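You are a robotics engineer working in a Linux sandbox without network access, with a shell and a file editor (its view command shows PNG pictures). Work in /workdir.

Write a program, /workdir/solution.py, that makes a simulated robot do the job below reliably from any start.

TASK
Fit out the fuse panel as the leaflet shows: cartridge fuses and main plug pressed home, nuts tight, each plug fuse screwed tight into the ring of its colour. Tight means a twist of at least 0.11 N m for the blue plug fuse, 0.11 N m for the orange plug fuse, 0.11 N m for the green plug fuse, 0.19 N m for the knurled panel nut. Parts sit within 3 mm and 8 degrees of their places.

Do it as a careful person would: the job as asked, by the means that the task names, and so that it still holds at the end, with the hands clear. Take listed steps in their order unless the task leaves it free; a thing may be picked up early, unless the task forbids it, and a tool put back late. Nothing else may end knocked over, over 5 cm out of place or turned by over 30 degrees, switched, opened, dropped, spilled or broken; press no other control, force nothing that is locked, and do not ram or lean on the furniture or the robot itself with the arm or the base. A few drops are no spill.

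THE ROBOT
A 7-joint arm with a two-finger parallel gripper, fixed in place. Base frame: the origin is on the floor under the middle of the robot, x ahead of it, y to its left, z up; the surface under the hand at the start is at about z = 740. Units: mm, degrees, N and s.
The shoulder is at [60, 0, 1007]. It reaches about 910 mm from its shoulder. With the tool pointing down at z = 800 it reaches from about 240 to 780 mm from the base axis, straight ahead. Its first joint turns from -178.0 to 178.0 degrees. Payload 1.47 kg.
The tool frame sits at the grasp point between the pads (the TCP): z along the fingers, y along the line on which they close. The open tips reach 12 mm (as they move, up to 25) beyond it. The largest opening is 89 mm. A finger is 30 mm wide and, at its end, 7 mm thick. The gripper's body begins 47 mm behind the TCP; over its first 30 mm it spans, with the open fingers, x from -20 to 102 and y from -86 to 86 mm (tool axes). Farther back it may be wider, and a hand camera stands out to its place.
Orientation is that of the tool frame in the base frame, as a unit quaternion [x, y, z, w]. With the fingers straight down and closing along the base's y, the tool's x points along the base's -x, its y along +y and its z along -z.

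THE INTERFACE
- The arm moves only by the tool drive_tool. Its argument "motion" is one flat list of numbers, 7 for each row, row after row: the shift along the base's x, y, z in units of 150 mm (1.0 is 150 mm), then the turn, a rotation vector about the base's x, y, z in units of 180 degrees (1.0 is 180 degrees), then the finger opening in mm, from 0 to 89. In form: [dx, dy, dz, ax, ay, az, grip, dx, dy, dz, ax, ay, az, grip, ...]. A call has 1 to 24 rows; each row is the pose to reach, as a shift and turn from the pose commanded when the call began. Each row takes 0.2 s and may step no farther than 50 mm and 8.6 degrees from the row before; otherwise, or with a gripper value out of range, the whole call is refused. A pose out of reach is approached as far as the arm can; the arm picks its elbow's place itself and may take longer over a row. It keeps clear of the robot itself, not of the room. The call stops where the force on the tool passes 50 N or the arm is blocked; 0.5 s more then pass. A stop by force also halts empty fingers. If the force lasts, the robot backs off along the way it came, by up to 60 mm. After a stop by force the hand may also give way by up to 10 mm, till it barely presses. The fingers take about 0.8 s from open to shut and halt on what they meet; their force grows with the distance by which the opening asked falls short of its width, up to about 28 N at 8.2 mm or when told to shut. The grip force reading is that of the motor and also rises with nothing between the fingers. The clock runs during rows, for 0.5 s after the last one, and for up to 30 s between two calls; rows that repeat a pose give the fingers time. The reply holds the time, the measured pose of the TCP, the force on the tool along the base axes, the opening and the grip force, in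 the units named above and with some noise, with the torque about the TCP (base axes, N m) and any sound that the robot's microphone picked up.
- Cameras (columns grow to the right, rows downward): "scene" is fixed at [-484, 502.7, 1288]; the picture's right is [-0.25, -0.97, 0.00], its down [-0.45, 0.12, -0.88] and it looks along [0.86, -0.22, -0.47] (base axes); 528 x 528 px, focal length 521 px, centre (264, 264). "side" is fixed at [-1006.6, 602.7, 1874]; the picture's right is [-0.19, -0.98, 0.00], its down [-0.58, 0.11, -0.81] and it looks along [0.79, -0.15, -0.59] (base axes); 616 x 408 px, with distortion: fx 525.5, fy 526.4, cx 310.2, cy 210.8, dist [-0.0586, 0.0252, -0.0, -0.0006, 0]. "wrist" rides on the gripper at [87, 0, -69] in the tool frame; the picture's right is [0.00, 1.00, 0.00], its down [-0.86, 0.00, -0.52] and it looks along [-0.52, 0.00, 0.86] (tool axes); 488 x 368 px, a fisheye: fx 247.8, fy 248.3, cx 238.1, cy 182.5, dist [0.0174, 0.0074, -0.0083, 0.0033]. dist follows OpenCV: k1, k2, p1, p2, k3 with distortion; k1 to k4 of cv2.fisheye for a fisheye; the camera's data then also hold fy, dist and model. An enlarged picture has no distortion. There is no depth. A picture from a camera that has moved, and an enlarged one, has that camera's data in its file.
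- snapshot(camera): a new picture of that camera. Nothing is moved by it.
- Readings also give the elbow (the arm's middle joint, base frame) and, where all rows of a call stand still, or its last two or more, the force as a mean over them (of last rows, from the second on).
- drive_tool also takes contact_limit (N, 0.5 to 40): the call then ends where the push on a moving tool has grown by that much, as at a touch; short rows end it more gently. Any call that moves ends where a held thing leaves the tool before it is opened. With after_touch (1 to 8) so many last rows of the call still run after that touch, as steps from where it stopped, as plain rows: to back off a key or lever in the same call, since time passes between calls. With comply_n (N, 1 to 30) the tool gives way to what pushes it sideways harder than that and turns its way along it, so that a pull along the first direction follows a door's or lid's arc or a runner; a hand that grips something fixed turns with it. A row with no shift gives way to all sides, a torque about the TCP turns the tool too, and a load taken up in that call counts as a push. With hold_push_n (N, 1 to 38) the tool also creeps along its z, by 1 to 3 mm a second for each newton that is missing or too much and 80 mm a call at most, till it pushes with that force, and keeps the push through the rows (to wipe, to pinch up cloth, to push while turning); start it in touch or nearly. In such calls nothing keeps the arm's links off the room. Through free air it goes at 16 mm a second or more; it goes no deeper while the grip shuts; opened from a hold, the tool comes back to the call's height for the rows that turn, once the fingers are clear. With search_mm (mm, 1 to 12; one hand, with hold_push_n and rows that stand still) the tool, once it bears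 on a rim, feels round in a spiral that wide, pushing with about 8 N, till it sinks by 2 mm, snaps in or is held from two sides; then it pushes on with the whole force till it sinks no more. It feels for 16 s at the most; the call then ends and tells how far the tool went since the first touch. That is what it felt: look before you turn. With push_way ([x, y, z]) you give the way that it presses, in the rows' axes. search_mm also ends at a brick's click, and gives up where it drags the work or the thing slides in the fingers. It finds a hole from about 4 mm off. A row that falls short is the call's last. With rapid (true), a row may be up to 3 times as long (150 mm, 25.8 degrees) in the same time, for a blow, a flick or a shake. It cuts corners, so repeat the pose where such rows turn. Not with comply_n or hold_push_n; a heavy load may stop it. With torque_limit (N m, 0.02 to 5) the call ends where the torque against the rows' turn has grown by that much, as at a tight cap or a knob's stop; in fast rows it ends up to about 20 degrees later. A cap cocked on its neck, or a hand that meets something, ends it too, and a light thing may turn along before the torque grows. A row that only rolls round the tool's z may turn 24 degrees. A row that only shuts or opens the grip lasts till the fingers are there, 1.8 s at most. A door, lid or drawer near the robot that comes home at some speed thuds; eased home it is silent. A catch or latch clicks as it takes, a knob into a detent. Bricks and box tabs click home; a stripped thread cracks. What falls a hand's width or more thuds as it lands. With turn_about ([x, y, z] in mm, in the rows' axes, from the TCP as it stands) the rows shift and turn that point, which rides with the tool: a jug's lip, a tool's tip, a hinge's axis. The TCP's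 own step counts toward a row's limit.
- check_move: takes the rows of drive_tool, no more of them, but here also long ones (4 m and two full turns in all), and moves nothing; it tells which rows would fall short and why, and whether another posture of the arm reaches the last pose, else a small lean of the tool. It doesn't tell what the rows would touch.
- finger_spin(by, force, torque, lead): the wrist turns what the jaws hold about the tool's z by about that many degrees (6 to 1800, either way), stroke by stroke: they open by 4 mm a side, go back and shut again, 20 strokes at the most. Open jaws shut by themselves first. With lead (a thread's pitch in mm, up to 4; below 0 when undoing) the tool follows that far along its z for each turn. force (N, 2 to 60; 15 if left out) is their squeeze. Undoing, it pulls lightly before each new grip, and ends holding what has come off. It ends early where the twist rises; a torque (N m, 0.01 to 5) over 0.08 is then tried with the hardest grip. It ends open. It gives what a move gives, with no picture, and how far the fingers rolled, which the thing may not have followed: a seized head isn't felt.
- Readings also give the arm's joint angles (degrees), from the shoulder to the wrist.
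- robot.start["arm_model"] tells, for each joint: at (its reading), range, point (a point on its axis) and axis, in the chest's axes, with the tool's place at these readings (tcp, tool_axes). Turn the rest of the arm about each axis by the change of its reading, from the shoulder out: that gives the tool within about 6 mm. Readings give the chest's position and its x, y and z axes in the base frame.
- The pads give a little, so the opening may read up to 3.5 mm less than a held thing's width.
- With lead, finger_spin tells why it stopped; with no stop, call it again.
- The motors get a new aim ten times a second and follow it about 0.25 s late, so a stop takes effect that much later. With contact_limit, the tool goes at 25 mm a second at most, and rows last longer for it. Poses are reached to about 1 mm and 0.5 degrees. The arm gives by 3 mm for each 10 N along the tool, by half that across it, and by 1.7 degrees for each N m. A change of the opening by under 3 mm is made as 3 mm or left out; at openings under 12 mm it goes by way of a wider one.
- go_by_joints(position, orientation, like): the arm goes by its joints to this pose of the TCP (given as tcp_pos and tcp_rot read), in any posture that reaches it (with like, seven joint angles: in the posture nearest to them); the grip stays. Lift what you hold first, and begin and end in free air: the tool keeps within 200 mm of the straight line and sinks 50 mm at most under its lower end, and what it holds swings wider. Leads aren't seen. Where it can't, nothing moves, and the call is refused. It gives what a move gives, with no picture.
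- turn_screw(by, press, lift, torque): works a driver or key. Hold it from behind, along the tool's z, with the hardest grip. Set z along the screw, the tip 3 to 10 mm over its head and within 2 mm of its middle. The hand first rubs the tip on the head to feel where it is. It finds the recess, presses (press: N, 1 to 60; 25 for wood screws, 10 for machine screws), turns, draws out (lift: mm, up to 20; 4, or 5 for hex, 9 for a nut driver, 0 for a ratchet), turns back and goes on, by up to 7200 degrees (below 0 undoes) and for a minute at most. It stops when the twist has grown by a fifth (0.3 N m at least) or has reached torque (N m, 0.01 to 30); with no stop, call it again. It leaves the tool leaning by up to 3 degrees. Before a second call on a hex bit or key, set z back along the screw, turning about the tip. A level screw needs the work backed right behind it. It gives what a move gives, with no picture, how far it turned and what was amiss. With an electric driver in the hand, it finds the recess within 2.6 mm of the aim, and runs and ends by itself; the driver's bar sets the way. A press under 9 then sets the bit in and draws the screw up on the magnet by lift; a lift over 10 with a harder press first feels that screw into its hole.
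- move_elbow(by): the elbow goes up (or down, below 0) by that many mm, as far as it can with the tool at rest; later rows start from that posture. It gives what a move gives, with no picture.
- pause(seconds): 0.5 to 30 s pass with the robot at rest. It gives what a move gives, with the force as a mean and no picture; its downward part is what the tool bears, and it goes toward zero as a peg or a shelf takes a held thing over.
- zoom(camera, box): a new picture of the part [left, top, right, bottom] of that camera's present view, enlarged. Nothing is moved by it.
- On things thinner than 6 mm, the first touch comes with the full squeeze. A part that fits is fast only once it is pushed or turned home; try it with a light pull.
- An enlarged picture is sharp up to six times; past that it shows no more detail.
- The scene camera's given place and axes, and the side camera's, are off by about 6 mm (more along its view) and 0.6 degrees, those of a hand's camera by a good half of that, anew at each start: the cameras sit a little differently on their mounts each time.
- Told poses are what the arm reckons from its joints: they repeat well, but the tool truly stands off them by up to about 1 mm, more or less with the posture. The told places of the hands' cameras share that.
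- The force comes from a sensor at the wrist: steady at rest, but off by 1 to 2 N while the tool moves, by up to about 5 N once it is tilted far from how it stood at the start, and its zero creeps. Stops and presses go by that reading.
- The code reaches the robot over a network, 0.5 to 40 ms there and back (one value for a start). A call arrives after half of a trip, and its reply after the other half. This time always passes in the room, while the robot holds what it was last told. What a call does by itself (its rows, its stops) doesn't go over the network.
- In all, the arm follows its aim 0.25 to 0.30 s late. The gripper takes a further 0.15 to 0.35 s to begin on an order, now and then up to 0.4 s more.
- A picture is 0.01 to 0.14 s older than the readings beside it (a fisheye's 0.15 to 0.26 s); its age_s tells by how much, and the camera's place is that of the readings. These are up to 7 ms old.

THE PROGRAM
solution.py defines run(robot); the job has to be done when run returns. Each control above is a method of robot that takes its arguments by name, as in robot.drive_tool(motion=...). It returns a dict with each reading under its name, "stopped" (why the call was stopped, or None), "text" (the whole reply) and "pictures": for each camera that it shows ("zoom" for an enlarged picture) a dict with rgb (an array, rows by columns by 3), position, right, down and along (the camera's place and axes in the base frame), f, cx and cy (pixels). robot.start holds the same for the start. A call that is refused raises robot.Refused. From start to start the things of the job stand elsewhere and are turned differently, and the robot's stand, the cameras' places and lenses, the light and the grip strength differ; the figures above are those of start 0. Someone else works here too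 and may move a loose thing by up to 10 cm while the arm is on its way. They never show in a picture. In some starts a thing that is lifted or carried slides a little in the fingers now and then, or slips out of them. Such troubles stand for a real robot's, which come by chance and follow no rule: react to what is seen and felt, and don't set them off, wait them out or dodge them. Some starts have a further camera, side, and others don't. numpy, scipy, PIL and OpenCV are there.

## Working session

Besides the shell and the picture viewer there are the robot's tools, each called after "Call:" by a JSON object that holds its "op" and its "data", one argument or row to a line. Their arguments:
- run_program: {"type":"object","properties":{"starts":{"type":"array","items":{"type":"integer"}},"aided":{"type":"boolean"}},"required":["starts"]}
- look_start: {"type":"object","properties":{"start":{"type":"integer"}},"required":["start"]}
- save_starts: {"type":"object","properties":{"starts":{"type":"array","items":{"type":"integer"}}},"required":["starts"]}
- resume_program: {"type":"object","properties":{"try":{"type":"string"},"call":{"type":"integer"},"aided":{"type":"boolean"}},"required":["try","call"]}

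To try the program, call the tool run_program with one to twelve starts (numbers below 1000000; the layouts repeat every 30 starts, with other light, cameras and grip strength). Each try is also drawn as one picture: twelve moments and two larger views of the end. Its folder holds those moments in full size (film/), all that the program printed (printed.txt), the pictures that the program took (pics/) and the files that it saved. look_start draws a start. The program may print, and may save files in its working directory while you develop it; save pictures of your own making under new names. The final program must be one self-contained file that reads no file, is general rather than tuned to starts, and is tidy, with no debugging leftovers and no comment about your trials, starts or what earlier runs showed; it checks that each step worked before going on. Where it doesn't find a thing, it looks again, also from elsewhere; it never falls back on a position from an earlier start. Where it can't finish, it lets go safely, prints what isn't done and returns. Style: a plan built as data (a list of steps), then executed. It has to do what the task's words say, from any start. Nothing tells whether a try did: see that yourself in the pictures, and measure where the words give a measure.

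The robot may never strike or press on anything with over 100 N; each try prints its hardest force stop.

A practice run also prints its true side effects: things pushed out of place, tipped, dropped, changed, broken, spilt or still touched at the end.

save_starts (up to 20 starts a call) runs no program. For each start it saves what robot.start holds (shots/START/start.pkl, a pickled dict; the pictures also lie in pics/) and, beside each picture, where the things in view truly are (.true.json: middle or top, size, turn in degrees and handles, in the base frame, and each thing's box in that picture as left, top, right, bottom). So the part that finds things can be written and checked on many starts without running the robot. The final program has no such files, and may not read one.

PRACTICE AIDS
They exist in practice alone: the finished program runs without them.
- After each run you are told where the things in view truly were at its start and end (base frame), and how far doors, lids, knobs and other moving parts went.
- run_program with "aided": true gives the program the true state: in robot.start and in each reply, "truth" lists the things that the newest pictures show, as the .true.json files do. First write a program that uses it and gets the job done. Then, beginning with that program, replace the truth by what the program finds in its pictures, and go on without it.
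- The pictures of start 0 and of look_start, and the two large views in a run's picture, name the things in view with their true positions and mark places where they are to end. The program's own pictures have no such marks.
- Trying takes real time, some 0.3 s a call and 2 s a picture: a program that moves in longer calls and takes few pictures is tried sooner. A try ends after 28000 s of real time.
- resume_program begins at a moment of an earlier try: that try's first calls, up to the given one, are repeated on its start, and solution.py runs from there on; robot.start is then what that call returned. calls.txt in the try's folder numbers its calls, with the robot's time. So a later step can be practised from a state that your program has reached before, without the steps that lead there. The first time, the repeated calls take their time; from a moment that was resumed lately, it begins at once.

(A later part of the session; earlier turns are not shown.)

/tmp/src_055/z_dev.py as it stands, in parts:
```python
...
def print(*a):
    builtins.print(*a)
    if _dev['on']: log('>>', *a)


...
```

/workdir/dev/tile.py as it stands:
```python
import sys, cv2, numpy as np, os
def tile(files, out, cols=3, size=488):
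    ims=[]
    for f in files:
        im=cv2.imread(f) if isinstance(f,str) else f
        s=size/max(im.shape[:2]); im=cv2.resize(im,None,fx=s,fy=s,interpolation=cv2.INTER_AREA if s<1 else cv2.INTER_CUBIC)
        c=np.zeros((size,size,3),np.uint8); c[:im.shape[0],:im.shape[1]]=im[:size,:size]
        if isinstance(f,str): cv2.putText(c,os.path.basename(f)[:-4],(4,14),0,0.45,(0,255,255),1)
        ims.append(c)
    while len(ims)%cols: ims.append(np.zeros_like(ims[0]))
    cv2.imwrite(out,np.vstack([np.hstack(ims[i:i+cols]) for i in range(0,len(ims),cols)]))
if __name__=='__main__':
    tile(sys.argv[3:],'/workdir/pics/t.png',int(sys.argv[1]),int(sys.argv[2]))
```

View /workdir/pics/t.png

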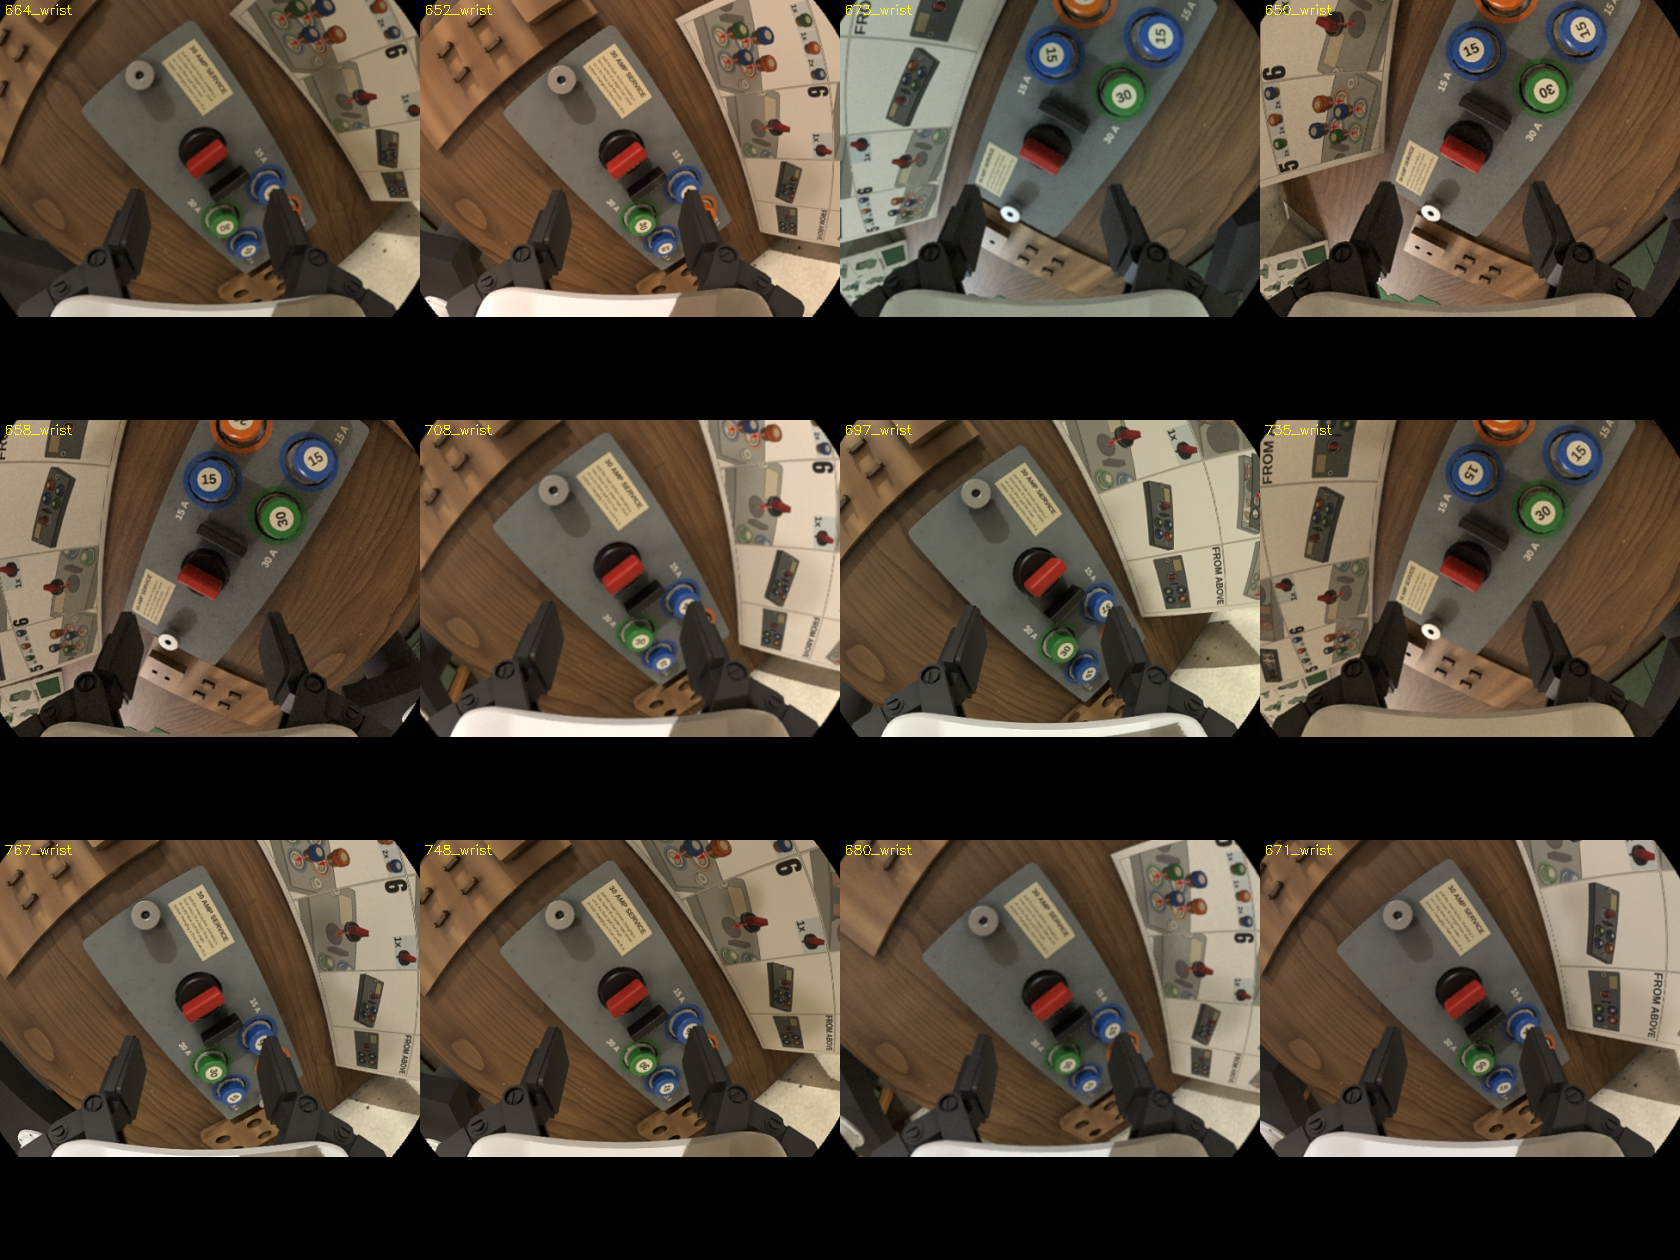

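Call:
{"op": "run_program", "data": {
  "starts": [144,145,146,147,148,149,150,151,152,153,154,155]
}}

```text
start 144: the program ran to its end; ended at 1122 s after 678 calls; force stops 0; side effects: none; picture: runs/056_start144/film.png
truly, at the start (base frame, mm): panel cover middle [302.0, 344.0, 751.0], turned -39.0 degrees; cartridge fuse middle [180.0, 574.0, 761.0], turned -47.0 degrees; cartridge fuse middle [215.0, 606.0, 761.0], turned -47.0 degrees; knurled panel nut middle [322.0, 603.0, 752.0], turned -144.0 degrees; knurled panel nut middle [383.0, 661.0, 747.0], turned 18.0 degrees; blue plug fuse middle [642.0, 175.0, 758.0], turned -157.0 degrees; orange plug fuse middle [452.0, 192.0, 758.0], turned 47.0 degrees; green plug fuse middle [614.0, 335.0, 758.0], turned -155.0 degrees; blue plug fuse middle [499.0, 92.0, 758.0], turned 84.0 degrees; main plug middle [270.0, 743.0, 762.0], turned -101.0 degrees; drilled fuse block middle [552.0, 226.0, 751.0], turned -45.0 degrees; fuse panel middle [428.0, 456.0, 763.0], turned -45.0 degrees
truly, at the end (base frame, mm): panel cover middle [427.0, 457.0, 785.0], turned -45.0 degrees; cartridge fuse middle [340.0, 507.0, 763.0], turned 135.0 degrees; cartridge fuse middle [378.0, 543.0, 763.0], turned -45.0 degrees; knurled panel nut middle [524.0, 359.0, 784.0], turned -79.0 degrees; knurled panel nut middle [331.0, 553.0, 784.0], turned 143.0 degrees; blue plug fuse middle [475.0, 454.0, 775.0], turned 72.0 degrees; orange plug fuse middle [513.0, 415.0, 775.0], turned 50.0 degrees; green plug fuse middle [429.0, 408.0, 775.0], turned 176.0 degrees; blue plug fuse middle [468.0, 369.0, 775.0], turned 86.0 degrees; main plug middle [396.0, 488.0, 785.0], turned -45.0 degrees;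 fuse panel middle [427.0, 456.0, 763.0], turned -45.0 degrees; fuse parts board middle [201.0, 594.0, 752.0], turned -47.0 degrees; drilled fuse block middle [552.0, 226.0, 751.0], turned -45.0 degrees; fuse panel leaflet middle [646.0, 534.0, 873.0], turned -44.0 degrees
truly, parts that move: green mailer right inner wall turns from 90 (shut) to 0 (open) degrees: -0 at the start, -0 to -0 on the way, -0 at the end; green mailer right wall top turns from 90 (shut) to 0 (open) degrees: -0 at the start, -0 to -0 on the way, -0 at the end; green mailer right outer wall turns from 90 (shut) to 0 (open) degrees: -0 at the start, -0 to -0 on the way, -0 at the end; green mailer right front ear turns from 90 (shut) to 0 (open) degrees: -0 at the start, -0 to -0 on the way, -0 at the end; green mailer right back ear turns from 90 (shut) to 0 (open) degrees: 0 at the start, 0 to 0 on the way, 0 at the end; green mailer right lid wing turns from 90 (shut) to 0 (open) degrees: 0 at the start, 0 to 0 on the way, 0 at the end
done: cartridge fuse 1
cartridge fuse 2: the cartridge fuse did not come up well
done: cartridge fuse 2
done: cover
done: nut 1
done: nut 2
done: plug fuse 1
done: plug fuse 2
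done: plug fuse 3
done: plug fuse 4
done: main plug

start 145: the program ran to its end; ended at 1064 s after 637 calls; force stops 0; side effects: none; picture: runs/056_start145/film.png
truly, at the start (base frame, mm): panel cover middle [345.0, 314.0, 751.0], turned -44.0 degrees; cartridge fuse middle [218.0, 533.0, 761.0], turned -45.0 degrees; cartridge fuse middle [251.0, 567.0, 761.0], turned -45.0 degrees; knurled panel nut middle [350.0, 720.0, 747.0], turned 20.0 degrees; knurled panel nut middle [149.0, 415.0, 747.0], turned -126.0 degrees; blue plug fuse middle [652.0, 289.0, 758.0], turned 89.0 degrees; orange plug fuse middle [776.0, 240.0, 758.0], turned 106.0 degrees; green plug fuse middle [597.0, 15.0, 758.0], turned 156.0 degrees; blue plug fuse middle [491.0, 73.0, 755.0], turned 116.0 degrees; main plug middle [70.0, 546.0, 762.0], turned -170.0 degrees; drilled fuse block middle [560.0, 163.0, 751.0], turned -56.0 degrees; fuse panel middle [463.0, 421.0, 763.0], turned -45.0 degrees
truly, at the end (base frame, mm): panel cover middle [463.0, 421.0, 785.0], turned -45.0 degrees; cartridge fuse middle [376.0, 470.0, 763.0], turned 135.0 degrees; cartridge fuse middle [413.0, 508.0, 763.0], turned -45.0 degrees; knurled panel nut middle [560.0, 324.0, 784.0], turned 92.0 degrees; knurled panel nut middle [366.0, 517.0, 784.0], turned 5.0 degrees; blue plug fuse middle [510.0, 418.0, 775.0], turned -31.0 degrees; orange plug fuse middle [549.0, 379.0, 775.0], turned 36.0 degrees; green plug fuse middle [465.0, 373.0, 775.0], turned -5.0 degrees; blue plug fuse middle [504.0, 334.0, 775.0], turned 35.0 degrees; main plug middle [431.0, 453.0, 785.0], turned 135.0 degrees; fuse panel middle [463.0, 421.0, 763.0], turned -45.0 degrees; fuse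 parts board middle [238.0, 554.0, 752.0], turned -45.0 degrees; drilled fuse block middle [560.0, 163.0, 751.0], turned -56.0 degrees; fuse panel leaflet middle [625.0, 566.0, 873.0], turned -43.0 degrees
truly, parts that move: green mailer right inner wall turns from 90 (shut) to 0 (open) degrees: -0 at the start, -0 to -0 on the way, -0 at the end; green mailer right wall top turns from 90 (shut) to 0 (open) degrees: -0 at the start, -0 to -0 on the way, -0 at the end; green mailer right outer wall turns from 90 (shut) to 0 (open) degrees: -0 at the start, -0 to -0 on the way, -0 at the end; green mailer right back ear turns from 90 (shut) to 0 (open) degrees: 0 at the start, 0 to 0 on the way, 0 at the end; green mailer right front ear turns from 90 (shut) to 0 (open) degrees: -0 at the start, -0 to -0 on the way, -0 at the end; green mailer right lid wing turns from 90 (shut) to 0 (open) degrees: 0 at the start, 0 to 0 on the way, 0 at the end
done: cartridge fuse 1
done: cartridge fuse 2
done: cover
done: nut 1
done: nut 2
done: plug fuse 1
done: plug fuse 2
done: plug fuse 3
done: plug fuse 4
done: main plug

start 146: the program ran to its end; ended at 1129 s after 690 calls; force stops 0; side effects: none; picture: runs/056_start146/film.png
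truly, at the start (base frame, mm): panel cover middle [365.0, 367.0, 751.0], turned -44.0 degrees; cartridge fuse middle [216.0, 601.0, 761.0], turned -47.0 degrees; cartridge fuse middle [251.0, 634.0, 761.0], turned -47.0 degrees; knurled panel nut middle [367.0, 645.0, 752.0], turned 39.0 degrees; knurled panel nut middle [337.0, 782.0, 747.0], turned -135.0 degrees; blue plug fuse middle [707.0, 239.0, 758.0], turned 10.0 degrees; orange plug fuse middle [655.0, 355.0, 758.0], turned 169.0 degrees; green plug fuse middle [583.0, 126.0, 758.0], turned 134.0 degrees; blue plug fuse middle [564.0, 67.0, 758.0], turned -22.0 degrees; main plug middle [111.0, 651.0, 762.0], turned -129.0 degrees; drilled fuse block middle [587.0, 262.0, 751.0], turned -45.0 degrees; fuse panel middle [463.0, 491.0, 763.0], turned -45.0 degrees
truly, at the end (base frame, mm): panel cover middle [463.0, 491.0, 785.0], turned -45.0 degrees; cartridge fuse middle [376.0, 542.0, 763.0], turned -45.0 degrees; cartridge fuse middle [413.0, 579.0, 763.0], turned -45.0 degrees; knurled panel nut middle [560.0, 394.0, 784.0], turned 113.0 degrees; knurled panel nut middle [366.0, 588.0, 784.0], turned 43.0 degrees; blue plug fuse middle [504.0, 405.0, 775.0], turned -133.0 degrees; orange plug fuse middle [549.0, 450.0, 775.0], turned 173.0 degrees; green plug fuse middle [465.0, 444.0, 775.0], turned -12.0 degrees; blue plug fuse middle [510.0, 489.0, 775.0], turned -141.0 degrees; main plug middle [432.0, 523.0, 785.0], turned 135.0 degrees; fuse panel middle [463.0, 491.0, 763.0], turned -45.0 degrees; fuse parts board middle [238.0, 621.0, 752.0], turned -47.0 degrees; drilled fuse block middle [587.0, 262.0, 751.0], turned -45.0 degrees; fuse panel leaflet middle [662.0, 623.0, 873.0],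 turned -59.0 degrees
truly, parts that move: green mailer right inner wall turns from 90 (shut) to 0 (open) degrees: -0 at the start, -0 to -0 on the way, -0 at the end; green mailer right wall top turns from 90 (shut) to 0 (open) degrees: -0 at the start, -0 to -0 on the way, -0 at the end; green mailer right outer wall turns from 90 (shut) to 0 (open) degrees: -0 at the start, -0 to -0 on the way, -0 at the end; green mailer right back ear turns from 90 (shut) to 0 (open) degrees: 0 at the start, 0 to 0 on the way, 0 at the end; green mailer right lid wing turns from 90 (shut) to 0 (open) degrees: 0 at the start, 0 to 0 on the way, 0 at the end
done: cartridge fuse 1
done: cartridge fuse 2
done: cover
nut 1: the arm did not get there (stopped in row 16: the held thing left the tool; the commanded pose is now the measured one)
done: nut 1
done: nut 2
done: plug fuse 1
done: plug fuse 2
done: plug fuse 3
done: plug fuse 4
done: main plug

start 147: the program ran to its end; ended at 1172 s after 721 calls; force stops 0; side effects: none; picture: runs/056_start147/film.png
truly, at the start (base frame, mm): panel cover middle [458.0, 249.0, 751.0], turned -39.0 degrees; cartridge fuse middle [329.0, 498.0, 761.0], turned -43.0 degrees; cartridge fuse middle [361.0, 533.0, 761.0], turned -43.0 degrees; knurled panel nut middle [232.0, 405.0, 747.0], turned 42.0 degrees; knurled panel nut middle [295.0, 659.0, 747.0], turned -20.0 degrees; blue plug fuse middle [725.0, 28.0, 758.0], turned 35.0 degrees; orange plug fuse middle [768.0, 91.0, 758.0], turned 92.0 degrees; green plug fuse middle [678.0, -17.0, 758.0], turned 155.0 degrees; blue plug fuse middle [745.0, 271.0, 758.0], turned -56.0 degrees; main plug middle [340.0, 649.0, 758.0], turned -53.0 degrees;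 fuse parts board middle [349.0, 519.0, 752.0], turned -43.0 degrees; green mailer right inner wall middle [109.0, 680.0, 741.0], turned to -0.0 degrees (shut 90.0, open 0.0); green mailer right wall top middle [85.0, 704.0, 741.0], turned to -0.0 degrees (shut 90.0, open 0.0); green mailer right front ear middle [-8.0, 681.0, 741.0], turned to -0.0 degrees (shut 90.0, open 0.0); green mailer right outer wall middle [59.0, 730.0, 741.0], turned to -0.0 degrees (shut 90.0, open 0.0); projector bulb carton middle [276.0, 757.0, 749.0], turned -41.0 degrees
truly, at the end (base frame, mm): panel cover middle [568.0, 385.0, 785.0], turned -45.0 degrees; cartridge fuse middle [482.0, 435.0, 763.0], turned 135.0 degrees; cartridge fuse middle [519.0, 472.0, 763.0], turned -45.0 degrees; knurled panel nut middle [472.0, 482.0, 784.0], turned 112.0 degrees; knurled panel nut middle [666.0, 288.0, 784.0], turned 130.0 degrees; blue plug fuse middle [616.0, 382.0, 775.0], turned -97.0 degrees; orange plug fuse middle [655.0, 343.0, 775.0], turned -70.0 degrees; green plug fuse middle [571.0, 337.0, 775.0], turned -9.0 degrees; blue plug fuse middle [610.0, 298.0, 775.0], turned 60.0 degrees; main plug middle [537.0, 417.0, 785.0], turned 135.0 degrees; fuse panel middle [569.0, 385.0, 763.0], turned -45.0 degrees; fuse parts board middle [349.0, 519.0, 752.0], turned -43.0 degrees; drilled fuse block middle [693.0, 156.0, 751.0], turned -45.0 degrees; fuse panel leaflet middle [741.0, 564.0, 873.0], turned -52.0 degrees
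truly, parts that move: green mailer right inner wall turns from 90 (shut) to 0 (open) degrees: -0 at the start, -0 to -0 on the way, -0 at the end; green mailer right wall top turns from 90 (shut) to 0 (open) degrees: -0 at the start, -0 to -0 on the way, -0 at the end; green mailer right front ear turns from 90 (shut) to 0 (open) degrees: -0 at the start, -0 to -0 on the way, -0 at the end; green mailer right outer wall turns from 90 (shut) to 0 (open) degrees: -0 at the start, -0 to -0 on the way, -0 at the end; green mailer right back ear turns from 90 (shut) to 0 (open) degrees: 0 at the start, 0 to 0 on the way, 0 at the end; green mailer right lid wing turns from 90 (shut) to 0 (open) degrees: 0 at the start, 0 to 0 on the way, 0 at the end
done: cartridge fuse 1
done: cartridge fuse 2
done: cover
done: nut 1
done: nut 2
done: plug fuse 1
done: plug fuse 2
done: plug fuse 3
plug fuse 4: the blue plug fuse did not come up well
done: plug fuse 4
done: main plug

start 148: the program ran to its end; ended at 1158 s after 710 calls; force stops 0; side effects: none; picture: runs/056_start148/film.png
truly, at the start (base frame, mm): panel cover middle [301.0, 350.0, 751.0], turned -47.0 degrees; cartridge fuse middle [177.0, 553.0, 761.0], turned -46.0 degrees; cartridge fuse middle [211.0, 586.0, 761.0], turned -46.0 degrees; knurled panel nut middle [48.0, 607.0, 747.0], turned 126.0 degrees; knurled panel nut middle [417.0, 751.0, 747.0], turned 36.0 degrees; blue plug fuse middle [444.0, 170.0, 758.0], turned -46.0 degrees; orange plug fuse middle [476.0, 103.0, 758.0], turned 84.0 degrees; green plug fuse middle [703.0, 239.0, 758.0], turned 51.0 degrees; blue plug fuse middle [659.0, 304.0, 758.0], turned 113.0 degrees; main plug middle [176.0, 696.0, 762.0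], turned 28.0 degrees; drilled fuse block middle [552.0, 226.0, 751.0], turned -45.0 degrees; fuse panel middle [428.0, 456.0, 763.0], turned -45.0 degrees
truly, at the end (base frame, mm): panel cover middle [428.0, 457.0, 785.0], turned -45.0 degrees; cartridge fuse middle [340.0, 507.0, 763.0], turned 135.0 degrees; cartridge fuse middle [378.0, 543.0, 763.0], turned -45.0 degrees; knurled panel nut middle [331.0, 553.0, 784.0], turned -119.0 degrees; knurled panel nut middle [525.0, 359.0, 784.0], turned 53.0 degrees; blue plug fuse middle [469.0, 370.0, 775.0], turned -25.0 degrees; orange plug fuse middle [514.0, 415.0, 775.0], turned -164.0 degrees; green plug fuse middle [430.0, 409.0, 775.0], turned -81.0 degrees; blue plug fuse middle [475.0, 454.0, 775.0], turned 170.0 degrees; main plug middle [396.0, 488.0, 785.0], turned -45.0 degrees; fuse panel middle [428.0, 456.0, 763.0], turned -45.0 degrees; fuse parts board middle [199.0, 574.0, 752.0], turned -46.0 degrees; drilled fuse block middle [552.0, 226.0, 751.0], turned -45.0 degrees; fuse panel leaflet middle [636.0, 562.0, 873.0], turned -49.0 degrees
truly, parts that move: green mailer right inner wall turns from 90 (shut) to 0 (open) degrees: -0 at the start, -0 to -0 on the way, -0 at the end; green mailer right wall top turns from 90 (shut) to 0 (open) degrees: -0 at the start, -0 to -0 on the way, -0 at the end; green mailer right outer wall turns from 90 (shut) to 0 (open) degrees: -0 at the start, -0 to -0 on the way, -0 at the end; green mailer right front ear turns from 90 (shut) to 0 (open) degrees: -0 at the start, -0 to -0 on the way, -0 at the end; green mailer right lid wing turns from 90 (shut) to 0 (open) degrees: 0 at the start, 0 to 0 on the way, 0 at the end; green mailer right back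 ear turns from 90 (shut) to 0 (open) degrees: 0 at the start, 0 to 0 on the way, 0 at the end
done: cartridge fuse 1
done: cartridge fuse 2
done: cover
done: nut 1
done: nut 2
done: plug fuse 1
plug fuse 2: the arm did not get there (stopped in row 9: the held thing left the tool; the commanded pose is now the measured one)
done: plug fuse 2
done: plug fuse 3
done: plug fuse 4
done: main plug

start 149: the program ran to its end; ended at 1078 s after 646 calls; force stops 0; side effects: none; picture: runs/056_start149/film.png
truly, at the start (base frame, mm): panel cover middle [453.0, -12.0, 751.0], turned -89.0 degrees; cartridge fuse middle [536.0, 215.0, 761.0], turned -90.0 degrees; cartridge fuse middle [584.0, 215.0, 761.0], turned -90.0 degrees; knurled panel nut middle [705.0, 274.0, 747.0], turned 47.0 degrees; knurled panel nut middle [404.0, 254.0, 747.0], turned -37.0 degrees; blue plug fuse middle [558.0, -351.0, 758.0], turned 4.0 degrees; orange plug fuse middle [503.0, -383.0, 758.0], turned 179.0 degrees; green plug fuse middle [430.0, -257.0, 758.0], turned -28.0 degrees; blue plug fuse middle [620.0, -390.0, 758.0], turned 164.0 degrees; main plug middle [506.0, 360.0, 762.0], turned 42.0 degrees; fuse panel middle [625.0, -30.0, 763.0], turned -90.0 degrees
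truly, at the end (base frame, mm): panel cover middle [625.0, -29.0, 785.0], turned -90.0 degrees; cartridge fuse middle [651.0, 68.0, 763.0], turned -90.0 degrees; cartridge fuse middle [599.0, 67.0, 763.0], turned -90.0 degrees; knurled panel nut middle [625.0, -167.0, 784.0], turned -19.0 degrees; knurled panel nut middle [625.0, 107.0, 784.0], turned 79.0 degrees; blue plug fuse middle [657.0, -65.0, 775.0], turned -100.0 degrees; orange plug fuse middle [657.0, -120.0, 775.0], turned 34.0 degrees; green plug fuse middle [593.0, -65.0, 775.0], turned -24.0 degrees; blue plug fuse middle [593.0, -120.0, 775.0], turned 4.0 degrees; main plug middle [625.0, 15.0, 785.0], turned -90.0 degrees; fuse panel middle [625.0, -30.0, 763.0], turned -90.0 degrees; fuse parts board middle [566.0, 213.0, 752.0], turned -90.0 degrees; drilled fuse block middle [596.0, -278.0, 751.0], turned -92.0 degrees; fuse panel leaflet middle [841.0, -14.0, 873.0], turned -95.0 degrees
truly, parts that move: green mailer right inner wall turns from 90 (shut) to 0 (open) degrees: -0 at the start, -0 to -0 on the way, -0 at the end; green mailer right wall top turns from 90 (shut) to 0 (open) degrees: -0 at the start, -0 to -0 on the way, -0 at the end; green mailer right outer wall turns from 90 (shut) to 0 (open) degrees: -0 at the start, -0 to -0 on the way, -0 at the end; green mailer right front ear turns from 90 (shut) to 0 (open) degrees: -0 at the start, -0 to -0 on the way, -0 at the end; green mailer right lid wing turns from 90 (shut) to 0 (open) degrees: 0 at the start, 0 to 0 on the way, 0 at the end; green mailer right back ear turns from 90 (shut) to 0 (open) degrees: 0 at the start, 0 to 0 on the way, 0 at the end
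done: cartridge fuse 1
done: cartridge fuse 2
done: cover
done: nut 1
nut 2: the fingers did not close on the part
done: nut 2
done: plug fuse 1
done: plug fuse 2
done: plug fuse 3
done: plug fuse 4
done: main plug

start 150: the program ran to its end; ended at 995 s after 611 calls; force stops 0; side effects: none; picture: runs/056_start150/film.png
truly, at the start (base frame, mm): panel cover middle [344.0, 288.0, 751.0], turned -46.0 degrees; cartridge fuse middle [204.0, 498.0, 761.0], turned -45.0 degrees; cartridge fuse middle [237.0, 532.0, 761.0], turned -45.0 degrees; knurled panel nut middle [243.0, 460.0, 755.0], turned -2.0 degrees; knurled panel nut middle [165.0, 462.0, 755.0], turned -64.0 degrees; blue plug fuse middle [483.0, 122.0, 758.0], turned -39.0 degrees; orange plug fuse middle [562.0, 28.0, 758.0], turned -65.0 degrees; green plug fuse middle [742.0, 245.0, 758.0], turned 136.0 degrees; blue plug fuse middle [640.0, 68.0, 758.0], turned 43.0 degrees; main plug middle [97.0, 549.0, 762.0], turned 165.0 degrees; drilled fuse block middle [587.0, 191.0, 751.0], turned -45.0 degrees
truly, at the end (base frame, mm): panel cover middle [463.0, 421.0, 785.0], turned -45.0 degrees; cartridge fuse middle [376.0, 471.0, 763.0], turned 135.0 degrees; cartridge fuse middle [413.0, 508.0, 763.0], turned -45.0 degrees; knurled panel nut middle [560.0, 323.0, 784.0], turned -23.0 degrees; knurled panel nut middle [367.0, 517.0, 784.0], turned 61.0 degrees; blue plug fuse middle [504.0, 334.0, 775.0], turned -50.0 degrees; orange plug fuse middle [549.0, 379.0, 775.0], turned 164.0 degrees; green plug fuse middle [465.0, 373.0, 775.0], turned 97.0 degrees; blue plug fuse middle [511.0, 418.0, 775.0], turned -102.0 degrees; main plug middle [432.0,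 452.0, 785.0], turned 135.0 degrees; fuse panel middle [463.0, 420.0, 763.0], turned -45.0 degrees; fuse parts board middle [224.0, 519.0, 752.0], turned -45.0 degrees; drilled fuse block middle [587.0, 191.0, 751.0], turned -45.0 degrees; fuse panel leaflet middle [549.0, 642.0, 873.0], turned -34.0 degrees
truly, parts that move: green mailer right inner wall turns from 90 (shut) to 0 (open) degrees: -0 at the start, -0 to -0 on the way, -0 at the end; green mailer right wall top turns from 90 (shut) to 0 (open) degrees: -0 at the start, -0 to -0 on the way, -0 at the end; green mailer right outer wall turns from 90 (shut) to 0 (open) degrees: -0 at the start, -0 to -0 on the way, -0 at the end; green mailer right front ear turns from 90 (shut) to 0 (open) degrees: -0 at the start, -0 to -0 on the way, -0 at the end; green mailer right lid wing turns from 90 (shut) to 0 (open) degrees: 0 at the start, 0 to 0 on the way, 0 at the end
done: cartridge fuse 1
done: cartridge fuse 2
done: cover
done: nut 1
done: nut 2
done: plug fuse 1
done: plug fuse 2
done: plug fuse 3
done: plug fuse 4
done: main plug

start 151: the program ran to its end; ended at 1208 s after 762 calls; force stops 0; side effects: none; picture: runs/056_start151/film.png
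truly, at the start (base frame, mm): panel cover middle [493.0, 34.0, 751.0], turned -87.0 degrees; cartridge fuse middle [562.0, 278.0, 761.0], turned -93.0 degrees; cartridge fuse middle [610.0, 275.0, 761.0], turned -93.0 degrees; knurled panel nut middle [836.0, 224.0, 747.0], turned 72.0 degrees; knurled panel nut middle [558.0, 399.0, 747.0], turned -55.0 degrees; blue plug fuse middle [577.0, -332.0, 758.0], turned 58.0 degrees; orange plug fuse middle [661.0, -344.0, 758.0], turned 3.0 degrees; green plug fuse middle [738.0, -200.0, 758.0], turned 107.0 degrees; blue plug fuse middle [480.0, -262.0, 758.0], turned -34.0 degrees; main plug middle [765.0, 329.0, 762.0], turned 35.0 degrees; fuse parts board middle [591.0, 276.0, 752.0], turned -93.0 degrees; green mailer right inner wall middle [558.0, 553.0, 741.0], turned to -0.0 degrees (shut 90.0, open 0.0); green mailer right wall top middle [558.0, 588.0, 741.0], turned to -0.0 degrees (shut 90.0, open 0.0); green mailer right front ear middle [475.0, 638.0, 741.0], turned to -0.0 degrees (shut 90.0, open 0.0); green mailer right outer wall middle [558.0, 624.0, 741.0], turned to -0.0 degrees (shut 90.0, open 0.0)
truly, at the end (base frame, mm): panel cover middle [676.0, 21.0, 785.0], turned -90.0 degrees; cartridge fuse middle [649.0, 118.0, 763.0], turned 90.0 degrees; cartridge fuse middle [701.0, 118.0, 763.0], turned -90.0 degrees; knurled panel nut middle [675.0, -117.0, 784.0], turned -128.0 degrees; knurled panel nut middle [675.0, 157.0, 784.0], turned 88.0 degrees; blue plug fuse middle [707.0, -15.0, 775.0], turned -72.0 degrees; orange plug fuse middle [707.0, -70.0, 775.0], turned -126.0 degrees; green plug fuse middle [643.0, -15.0, 775.0], turned 112.0 degrees; blue plug fuse middle [643.0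, -70.0, 775.0], turned -25.0 degrees; main plug middle [675.0, 65.0, 785.0], turned 90.0 degrees; fuse panel middle [675.0, 20.0, 763.0], turned -90.0 degrees; fuse parts board middle [594.0, 276.0, 752.0], turned -93.0 degrees; drilled fuse block middle [600.0, -230.0, 751.0], turned -90.0 degrees
truly, parts that move: green mailer right inner wall turns from 90 (shut) to 0 (open) degrees: -0 at the start, -0 to -0 on the way, -0 at the end; green mailer right wall top turns from 90 (shut) to 0 (open) degrees: -0 at the start, -0 to -0 on the way, -0 at the end; green mailer right front ear turns from 90 (shut) to 0 (open) degrees: -0 at the start, -0 to -0 on the way, -0 at the end; green mailer right outer wall turns from 90 (shut) to 0 (open) degrees: -0 at the start, -0 to -0 on the way, -0 at the end; green mailer right back ear turns from 90 (shut) to 0 (open) degrees: 0 at the start, 0 to 0 on the way, 0 at the end
cartridge fuse 1: the arm did not get there (stopped in row 10: the held thing left the tool; the commanded pose is now the measured one)
done: cartridge fuse 1
done: cartridge fuse 2
done: cover
nut 1: the arm did not get there (stopped in row 18: the held thing left the tool; the commanded pose is now the measured one)
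done: nut 1
done: nut 2
done: plug fuse 1
done: plug fuse 2
done: plug fuse 3
done: plug fuse 4
done: main plug

start 152: the program ran to its end; ended at 1013 s after 628 calls; force stops 0; side effects: none; picture: runs/056_start152/film.png
truly, at the start (base frame, mm): panel cover middle [378.0, 267.0, 751.0], turned -38.0 degrees; cartridge fuse middle [248.0, 489.0, 761.0], turned -45.0 degrees; cartridge fuse middle [282.0, 523.0, 761.0], turned -45.0 degrees; knurled panel nut middle [189.0, 362.0, 747.0], turned 38.0 degrees; knurled panel nut middle [169.0, 566.0, 747.0], turned -173.0 degrees; blue plug fuse middle [701.0, 87.0, 758.0], turned -140.0 degrees; orange plug fuse middle [751.0, 128.0, 758.0], turned -14.0 degrees; green plug fuse middle [567.0, 78.0, 758.0], turned -114.0 degrees; blue plug fuse middle [712.0, 227.0, 758.0], turned -20.0 degrees; main plug middle [485.0, 610.0, 762.0], turned -119.0 degrees; drilled fuse block middle [622.0, 156.0, 751.0], turned -45.0 degrees
truly, at the end (base frame, mm): panel cover middle [499.0, 385.0, 785.0], turned -45.0 degrees; cartridge fuse middle [448.0, 472.0, 763.0], turned -45.0 degrees; cartridge fuse middle [412.0, 435.0, 763.0], turned 135.0 degrees; knurled panel nut middle [402.0, 482.0, 784.0], turned -171.0 degrees; knurled panel nut middle [595.0, 288.0, 784.0], turned 164.0 degrees; blue plug fuse middle [546.0, 383.0, 775.0], turned 134.0 degrees; orange plug fuse middle [585.0, 344.0, 775.0], turned -174.0 degrees; green plug fuse middle [501.0, 338.0, 775.0], turned -111.0 degrees; blue plug fuse middle [539.0, 299.0, 775.0], turned -33.0 degrees; main plug middle [467.0, 417.0, 785.0], turned -45.0 degrees; fuse panel middle [499.0, 385.0, 763.0], turned -45.0 degrees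; fuse parts board middle [269.0, 510.0, 752.0], turned -45.0 degrees; drilled fuse block middle [622.0, 156.0, 751.0], turned -45.0 degrees; fuse panel leaflet middle [741.0, 478.0, 873.0], turned -57.0 degrees
truly, parts that move: green mailer right inner wall turns from 90 (shut) to 0 (open) degrees: -0 at the start, -0 to -0 on the way, -0 at the end; green mailer right wall top turns from 90 (shut) to 0 (open) degrees: -0 at the start, -0 to -0 on the way, -0 at the end; green mailer right outer wall turns from 90 (shut) to 0 (open) degrees: -0 at the start, -0 to -0 on the way, -0 at the end; green mailer right front ear turns from 90 (shut) to 0 (open) degrees: -0 at the start, -0 to -0 on the way, -0 at the end; green mailer right back ear turns from 90 (shut) to 0 (open) degrees: 0 at the start, 0 to 0 on the way, 0 at the end
done: cartridge fuse 1
done: cartridge fuse 2
done: cover
done: nut 1
done: nut 2
done: plug fuse 1
done: plug fuse 2
done: plug fuse 3
done: plug fuse 4
done: main plug

start 153: the program ran to its end; ended at 967 s after 596 calls; force stops 0; side effects: none; picture: runs/056_start153/film.png
truly, at the start (base frame, mm): panel cover middle [379.0, 184.0, 751.0], turned -45.0 degrees; cartridge fuse middle [242.0, 435.0, 761.0], turned -45.0 degrees; cartridge fuse middle [276.0, 469.0, 761.0], turned -45.0 degrees; knurled panel nut middle [339.0, 618.0, 747.0], turned 3.0 degrees; knurled panel nut middle [193.0, 285.0, 747.0], turned -112.0 degrees; blue plug fuse middle [663.0, -14.0, 758.0], turned 12.0 degrees; orange plug fuse middle [748.0, 137.0, 758.0], turned 97.0 degrees; green plug fuse middle [594.0, -37.0, 758.0], turned 38.0 degrees; blue plug fuse middle [700.0, 181.0, 758.0], turned -36.0 degrees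; main plug middle [240.0, 543.0, 762.0], turned 164.0 degrees; fuse panel middle [499.0, 315.0, 763.0], turned -45.0 degrees; fuse parts board middle [263.0, 456.0, 752.0], turned -45.0 degrees; drilled fuse block middle [622.0, 85.0, 751.0], turned -45.0 degrees; fuse panel leaflet middle [670.0, 483.0, 873.0], turned -46.0 degrees
truly, at the end (base frame, mm): panel cover middle [499.0, 315.0, 785.0], turned -45.0 degrees; cartridge fuse middle [412.0, 364.0, 763.0], turned 135.0 degrees; cartridge fuse middle [448.0, 401.0, 763.0], turned -45.0 degrees; knurled panel nut middle [595.0, 217.0, 784.0], turned 73.0 degrees; knurled panel nut middle [402.0, 411.0, 784.0], turned 50.0 degrees; blue plug fuse middle [546.0, 312.0, 775.0], turned -122.0 degrees; orange plug fuse middle [585.0, 273.0, 775.0], turned 98.0 degrees; green plug fuse middle [500.0, 267.0, 775.0], turned -111.0 degrees; blue plug fuse middle [539.0, 228.0, 775.0], turned 165.0 degrees; main plug middle [467.0, 346.0, 785.0], turned 135.0 degrees; fuse panel middle [498.0, 314.0, 763.0], turned -45.0 degrees; fuse parts board middle [263.0, 456.0, 752.0], turned -45.0 degrees; drilled fuse block middle [622.0, 85.0, 751.0], turned -45.0 degrees; fuse panel leaflet middle [670.0, 483.0, 873.0], turned -46.0 degrees
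truly, parts that move: green mailer right inner wall turns from 90 (shut) to 0 (open) degrees: -0 at the start, -0 to -0 on the way, -0 at the end; green mailer right wall top turns from 90 (shut) to 0 (open) degrees: -0 at the start, -0 to -0 on the way, -0 at the end; green mailer right outer wall turns from 90 (shut) to 0 (open) degrees: -0 at the start, -0 to -0 on the way, -0 at the end; green mailer right front ear turns from 90 (shut) to 0 (open) degrees: -0 at the start, -0 to -0 on the way, -0 at the end; green mailer right lid wing turns from 90 (shut) to 0 (open) degrees: 0 at the start, 0 to 0 on the way, 0 at the end; green mailer right back ear turns from 90 (shut) to 0 (open) degrees: 0 at the start, 0 to 0 on the way, 0 at the end
done: cartridge fuse 1
done: cartridge fuse 2
done: cover
done: nut 1
done: nut 2
done: plug fuse 1
done: plug fuse 2
done: plug fuse 3
done: plug fuse 4
done: main plug

start 154: the program ran to its end; ended at 987 s after 613 calls; force stops 0; side effects: none; picture: runs/056_start154/film.png
truly, at the start (base frame, mm): panel cover middle [368.0, 256.0, 751.0], turned -45.0 degrees; cartridge fuse middle [242.0, 467.0, 761.0], turned -41.0 degrees; cartridge fuse middle [273.0, 503.0, 761.0], turned -41.0 degrees; knurled panel nut middle [70.0, 532.0, 747.0], turned -42.0 degrees; knurled panel nut middle [198.0, 621.0, 747.0], turned -99.0 degrees; blue plug fuse middle [499.0, 90.0, 758.0], turned -87.0 degrees; orange plug fuse middle [727.0, 106.0, 758.0], turned 19.0 degrees; green plug fuse middle [562.0, 43.0, 758.0], turned -175.0 degrees; blue plug fuse middle [752.0, 213.0, 758.0], turned 71.0 degrees; main plug middle [332.0, 671.0, 762.0], turned -139.0 degrees; fuse parts board middle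 [261.0, 489.0, 752.0], turned -41.0 degrees; fuse panel middle [499.0, 385.0, 763.0], turned -45.0 degrees
truly, at the end (base frame, mm): panel cover middle [498.0, 385.0, 785.0], turned -45.0 degrees; cartridge fuse middle [448.0, 472.0, 763.0], turned -45.0 degrees; cartridge fuse middle [412.0, 435.0, 763.0], turned 135.0 degrees; knurled panel nut middle [402.0, 482.0, 784.0], turned 69.0 degrees; knurled panel nut middle [595.0, 288.0, 784.0], turned -16.0 degrees; blue plug fuse middle [539.0, 298.0, 775.0], turned -84.0 degrees; orange plug fuse middle [585.0, 344.0, 775.0], turned -146.0 degrees; green plug fuse middle [500.0, 337.0, 775.0], turned 40.0 degrees; blue plug fuse middle [546.0, 383.0, 775.0], turned 58.0 degrees; main plug middle [467.0, 417.0, 785.0], turned 135.0 degrees; fuse panel middle [498.0, 385.0, 763.0], turned -45.0 degrees; fuse parts board middle [261.0, 489.0, 752.0], turned -41.0 degrees; drilled fuse block middle [622.0, 156.0, 751.0], turned -45.0 degrees; fuse panel leaflet middle [641.0, 563.0, 873.0], turned -59.0 degrees
truly, parts that move: green mailer right inner wall turns from 90 (shut) to 0 (open) degrees: -0 at the start, -0 to -0 on the way, -0 at the end; green mailer right wall top turns from 90 (shut) to 0 (open) degrees: -0 at the start, -0 to -0 on the way, -0 at the end; green mailer right outer wall turns from 90 (shut) to 0 (open) degrees: -0 at the start, -0 to -0 on the way, -0 at the end; green mailer right front ear turns from 90 (shut) to 0 (open) degrees: -0 at the start, -0 to -0 on the way, -0 at the end; green mailer right back ear turns from 90 (shut) to 0 (open) degrees: 0 at the start, 0 to 0 on the way, 0 at the end; green mailer right lid wing turns from 90 (shut) to 0 (open) degrees: 0 at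 the start, 0 to 0 on the way, 0 at the end
done: cartridge fuse 1
done: cartridge fuse 2
done: cover
done: nut 1
done: nut 2
done: plug fuse 1
done: plug fuse 2
done: plug fuse 3
done: plug fuse 4
done: main plug

start 155: the program ran to its end; ended at 1067 s after 651 calls; force stops 0; side effects: none; picture: runs/056_start155/film.png
truly, at the start (base frame, mm): panel cover middle [342.0, 372.0, 751.0], turned -40.0 degrees; cartridge fuse middle [234.0, 614.0, 761.0], turned -42.0 degrees; cartridge fuse middle [266.0, 650.0, 761.0], turned -42.0 degrees; knurled panel nut middle [141.0, 679.0, 747.0], turned -81.0 degrees; knurled panel nut middle [60.0, 688.0, 747.0], turned -129.0 degrees; blue plug fuse middle [666.0, 365.0, 758.0], turned -21.0 degrees; orange plug fuse middle [562.0, 83.0, 758.0], turned -42.0 degrees; green plug fuse middle [725.0, 326.0, 758.0], turned 178.0 degrees; blue plug fuse middle [526.0, 151.0, 758.0], turned -50.0 degrees; main plug middle [207.0, 526.0, 770.0], turned -56.0 degrees; drilled fuse block middle [587.0, 262.0, 751.0], turned -45.0 degrees; fuse panel middle [463.0, 491.0, 763.0], turned -45.0 degrees
truly, at the end (base frame, mm): panel cover middle [462.0, 492.0, 785.0], turned -45.0 degrees; cartridge fuse middle [412.0, 579.0, 763.0], turned -45.0 degrees; cartridge fuse middle [376.0, 542.0, 763.0], turned -45.0 degrees; knurled panel nut middle [559.0, 394.0, 784.0], turned 18.0 degrees; knurled panel nut middle [366.0, 588.0, 784.0], turned -80.0 degrees; blue plug fuse middle [503.0, 405.0, 775.0], turned -48.0 degrees; orange plug fuse middle [549.0, 450.0, 775.0], turned 171.0 degrees; green plug fuse middle [465.0, 444.0, 775.0], turned 133.0 degrees; blue plug fuse middle [510.0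, 489.0, 775.0], turned -61.0 degrees; main plug middle [431.0, 523.0, 785.0], turned 135.0 degrees; fuse panel middle [463.0, 491.0, 763.0], turned -45.0 degrees; fuse parts board middle [254.0, 636.0, 752.0], turned -42.0 degrees; drilled fuse block middle [587.0, 262.0, 751.0], turned -45.0 degrees; fuse panel leaflet middle [686.0, 596.0, 873.0], turned -39.0 degrees
truly, parts that move: green mailer right inner wall turns from 90 (shut) to 0 (open) degrees: -0 at the start, -0 to -0 on the way, -0 at the end; green mailer right wall top turns from 90 (shut) to 0 (open) degrees: -0 at the start, -0 to -0 on the way, -0 at the end; green mailer right outer wall turns from 90 (shut) to 0 (open) degrees: -0 at the start, -0 to -0 on the way, -0 at the end; green mailer right front ear turns from 90 (shut) to 0 (open) degrees: -0 at the start, -0 to -0 on the way, -0 at the end; green mailer right back ear turns from 90 (shut) to 0 (open) degrees: 0 at the start, 0 to 0 on the way, 0 at the end
done: cartridge fuse 1
done: cartridge fuse 2
done: cover
nut 1: the fingers did not close on the part
done: nut 1
done: nut 2
done: plug fuse 1
done: plug fuse 2
done: plug fuse 3
done: plug fuse 4
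done: main plug
```

```bash
cd /workdir; F=""; for s in $(seq 144 155); do F="$F $(ls runs/056_start$s/pics/*_wrist.png | tail -1)"; done; python3 dev/tile.py 4 400 $F; cp pics/t.png pics/t_end.png
python3 - <<'E'
import glob,os
out=[]
for run in ('055_start137','055_start140','056_start149','056_start155'):
    fs=sorted(glob.glob(f'runs/{run}/pics/*.png')); kinds=[f.split('_')[-1][:-4] for f in fs]
    idx=[i for i in range(15,len(fs)-5) if kinds[i:i+5]==['wrist']*5 and kinds[i+5]!='wrist']
    print(run,[os.path.basename(fs[i]) for i in idx])
    i=idx[0]
    z=[f for f in fs[:i] if 'zoom' in f][-2:]
    out+=z+[f for f in fs[i+5:i+14] if 'zoom' in f][:6][-3:]
open('/tmp/list','w').write(' '.join(out))
E
python3 dev/tile.py 5 280 $(cat /tmp/list)
```

```text
055_start137 ['178_wrist.png']
055_start140 ['538_wrist.png']
056_start149 ['286_wrist.png']
056_start155 ['176_wrist.png']
```

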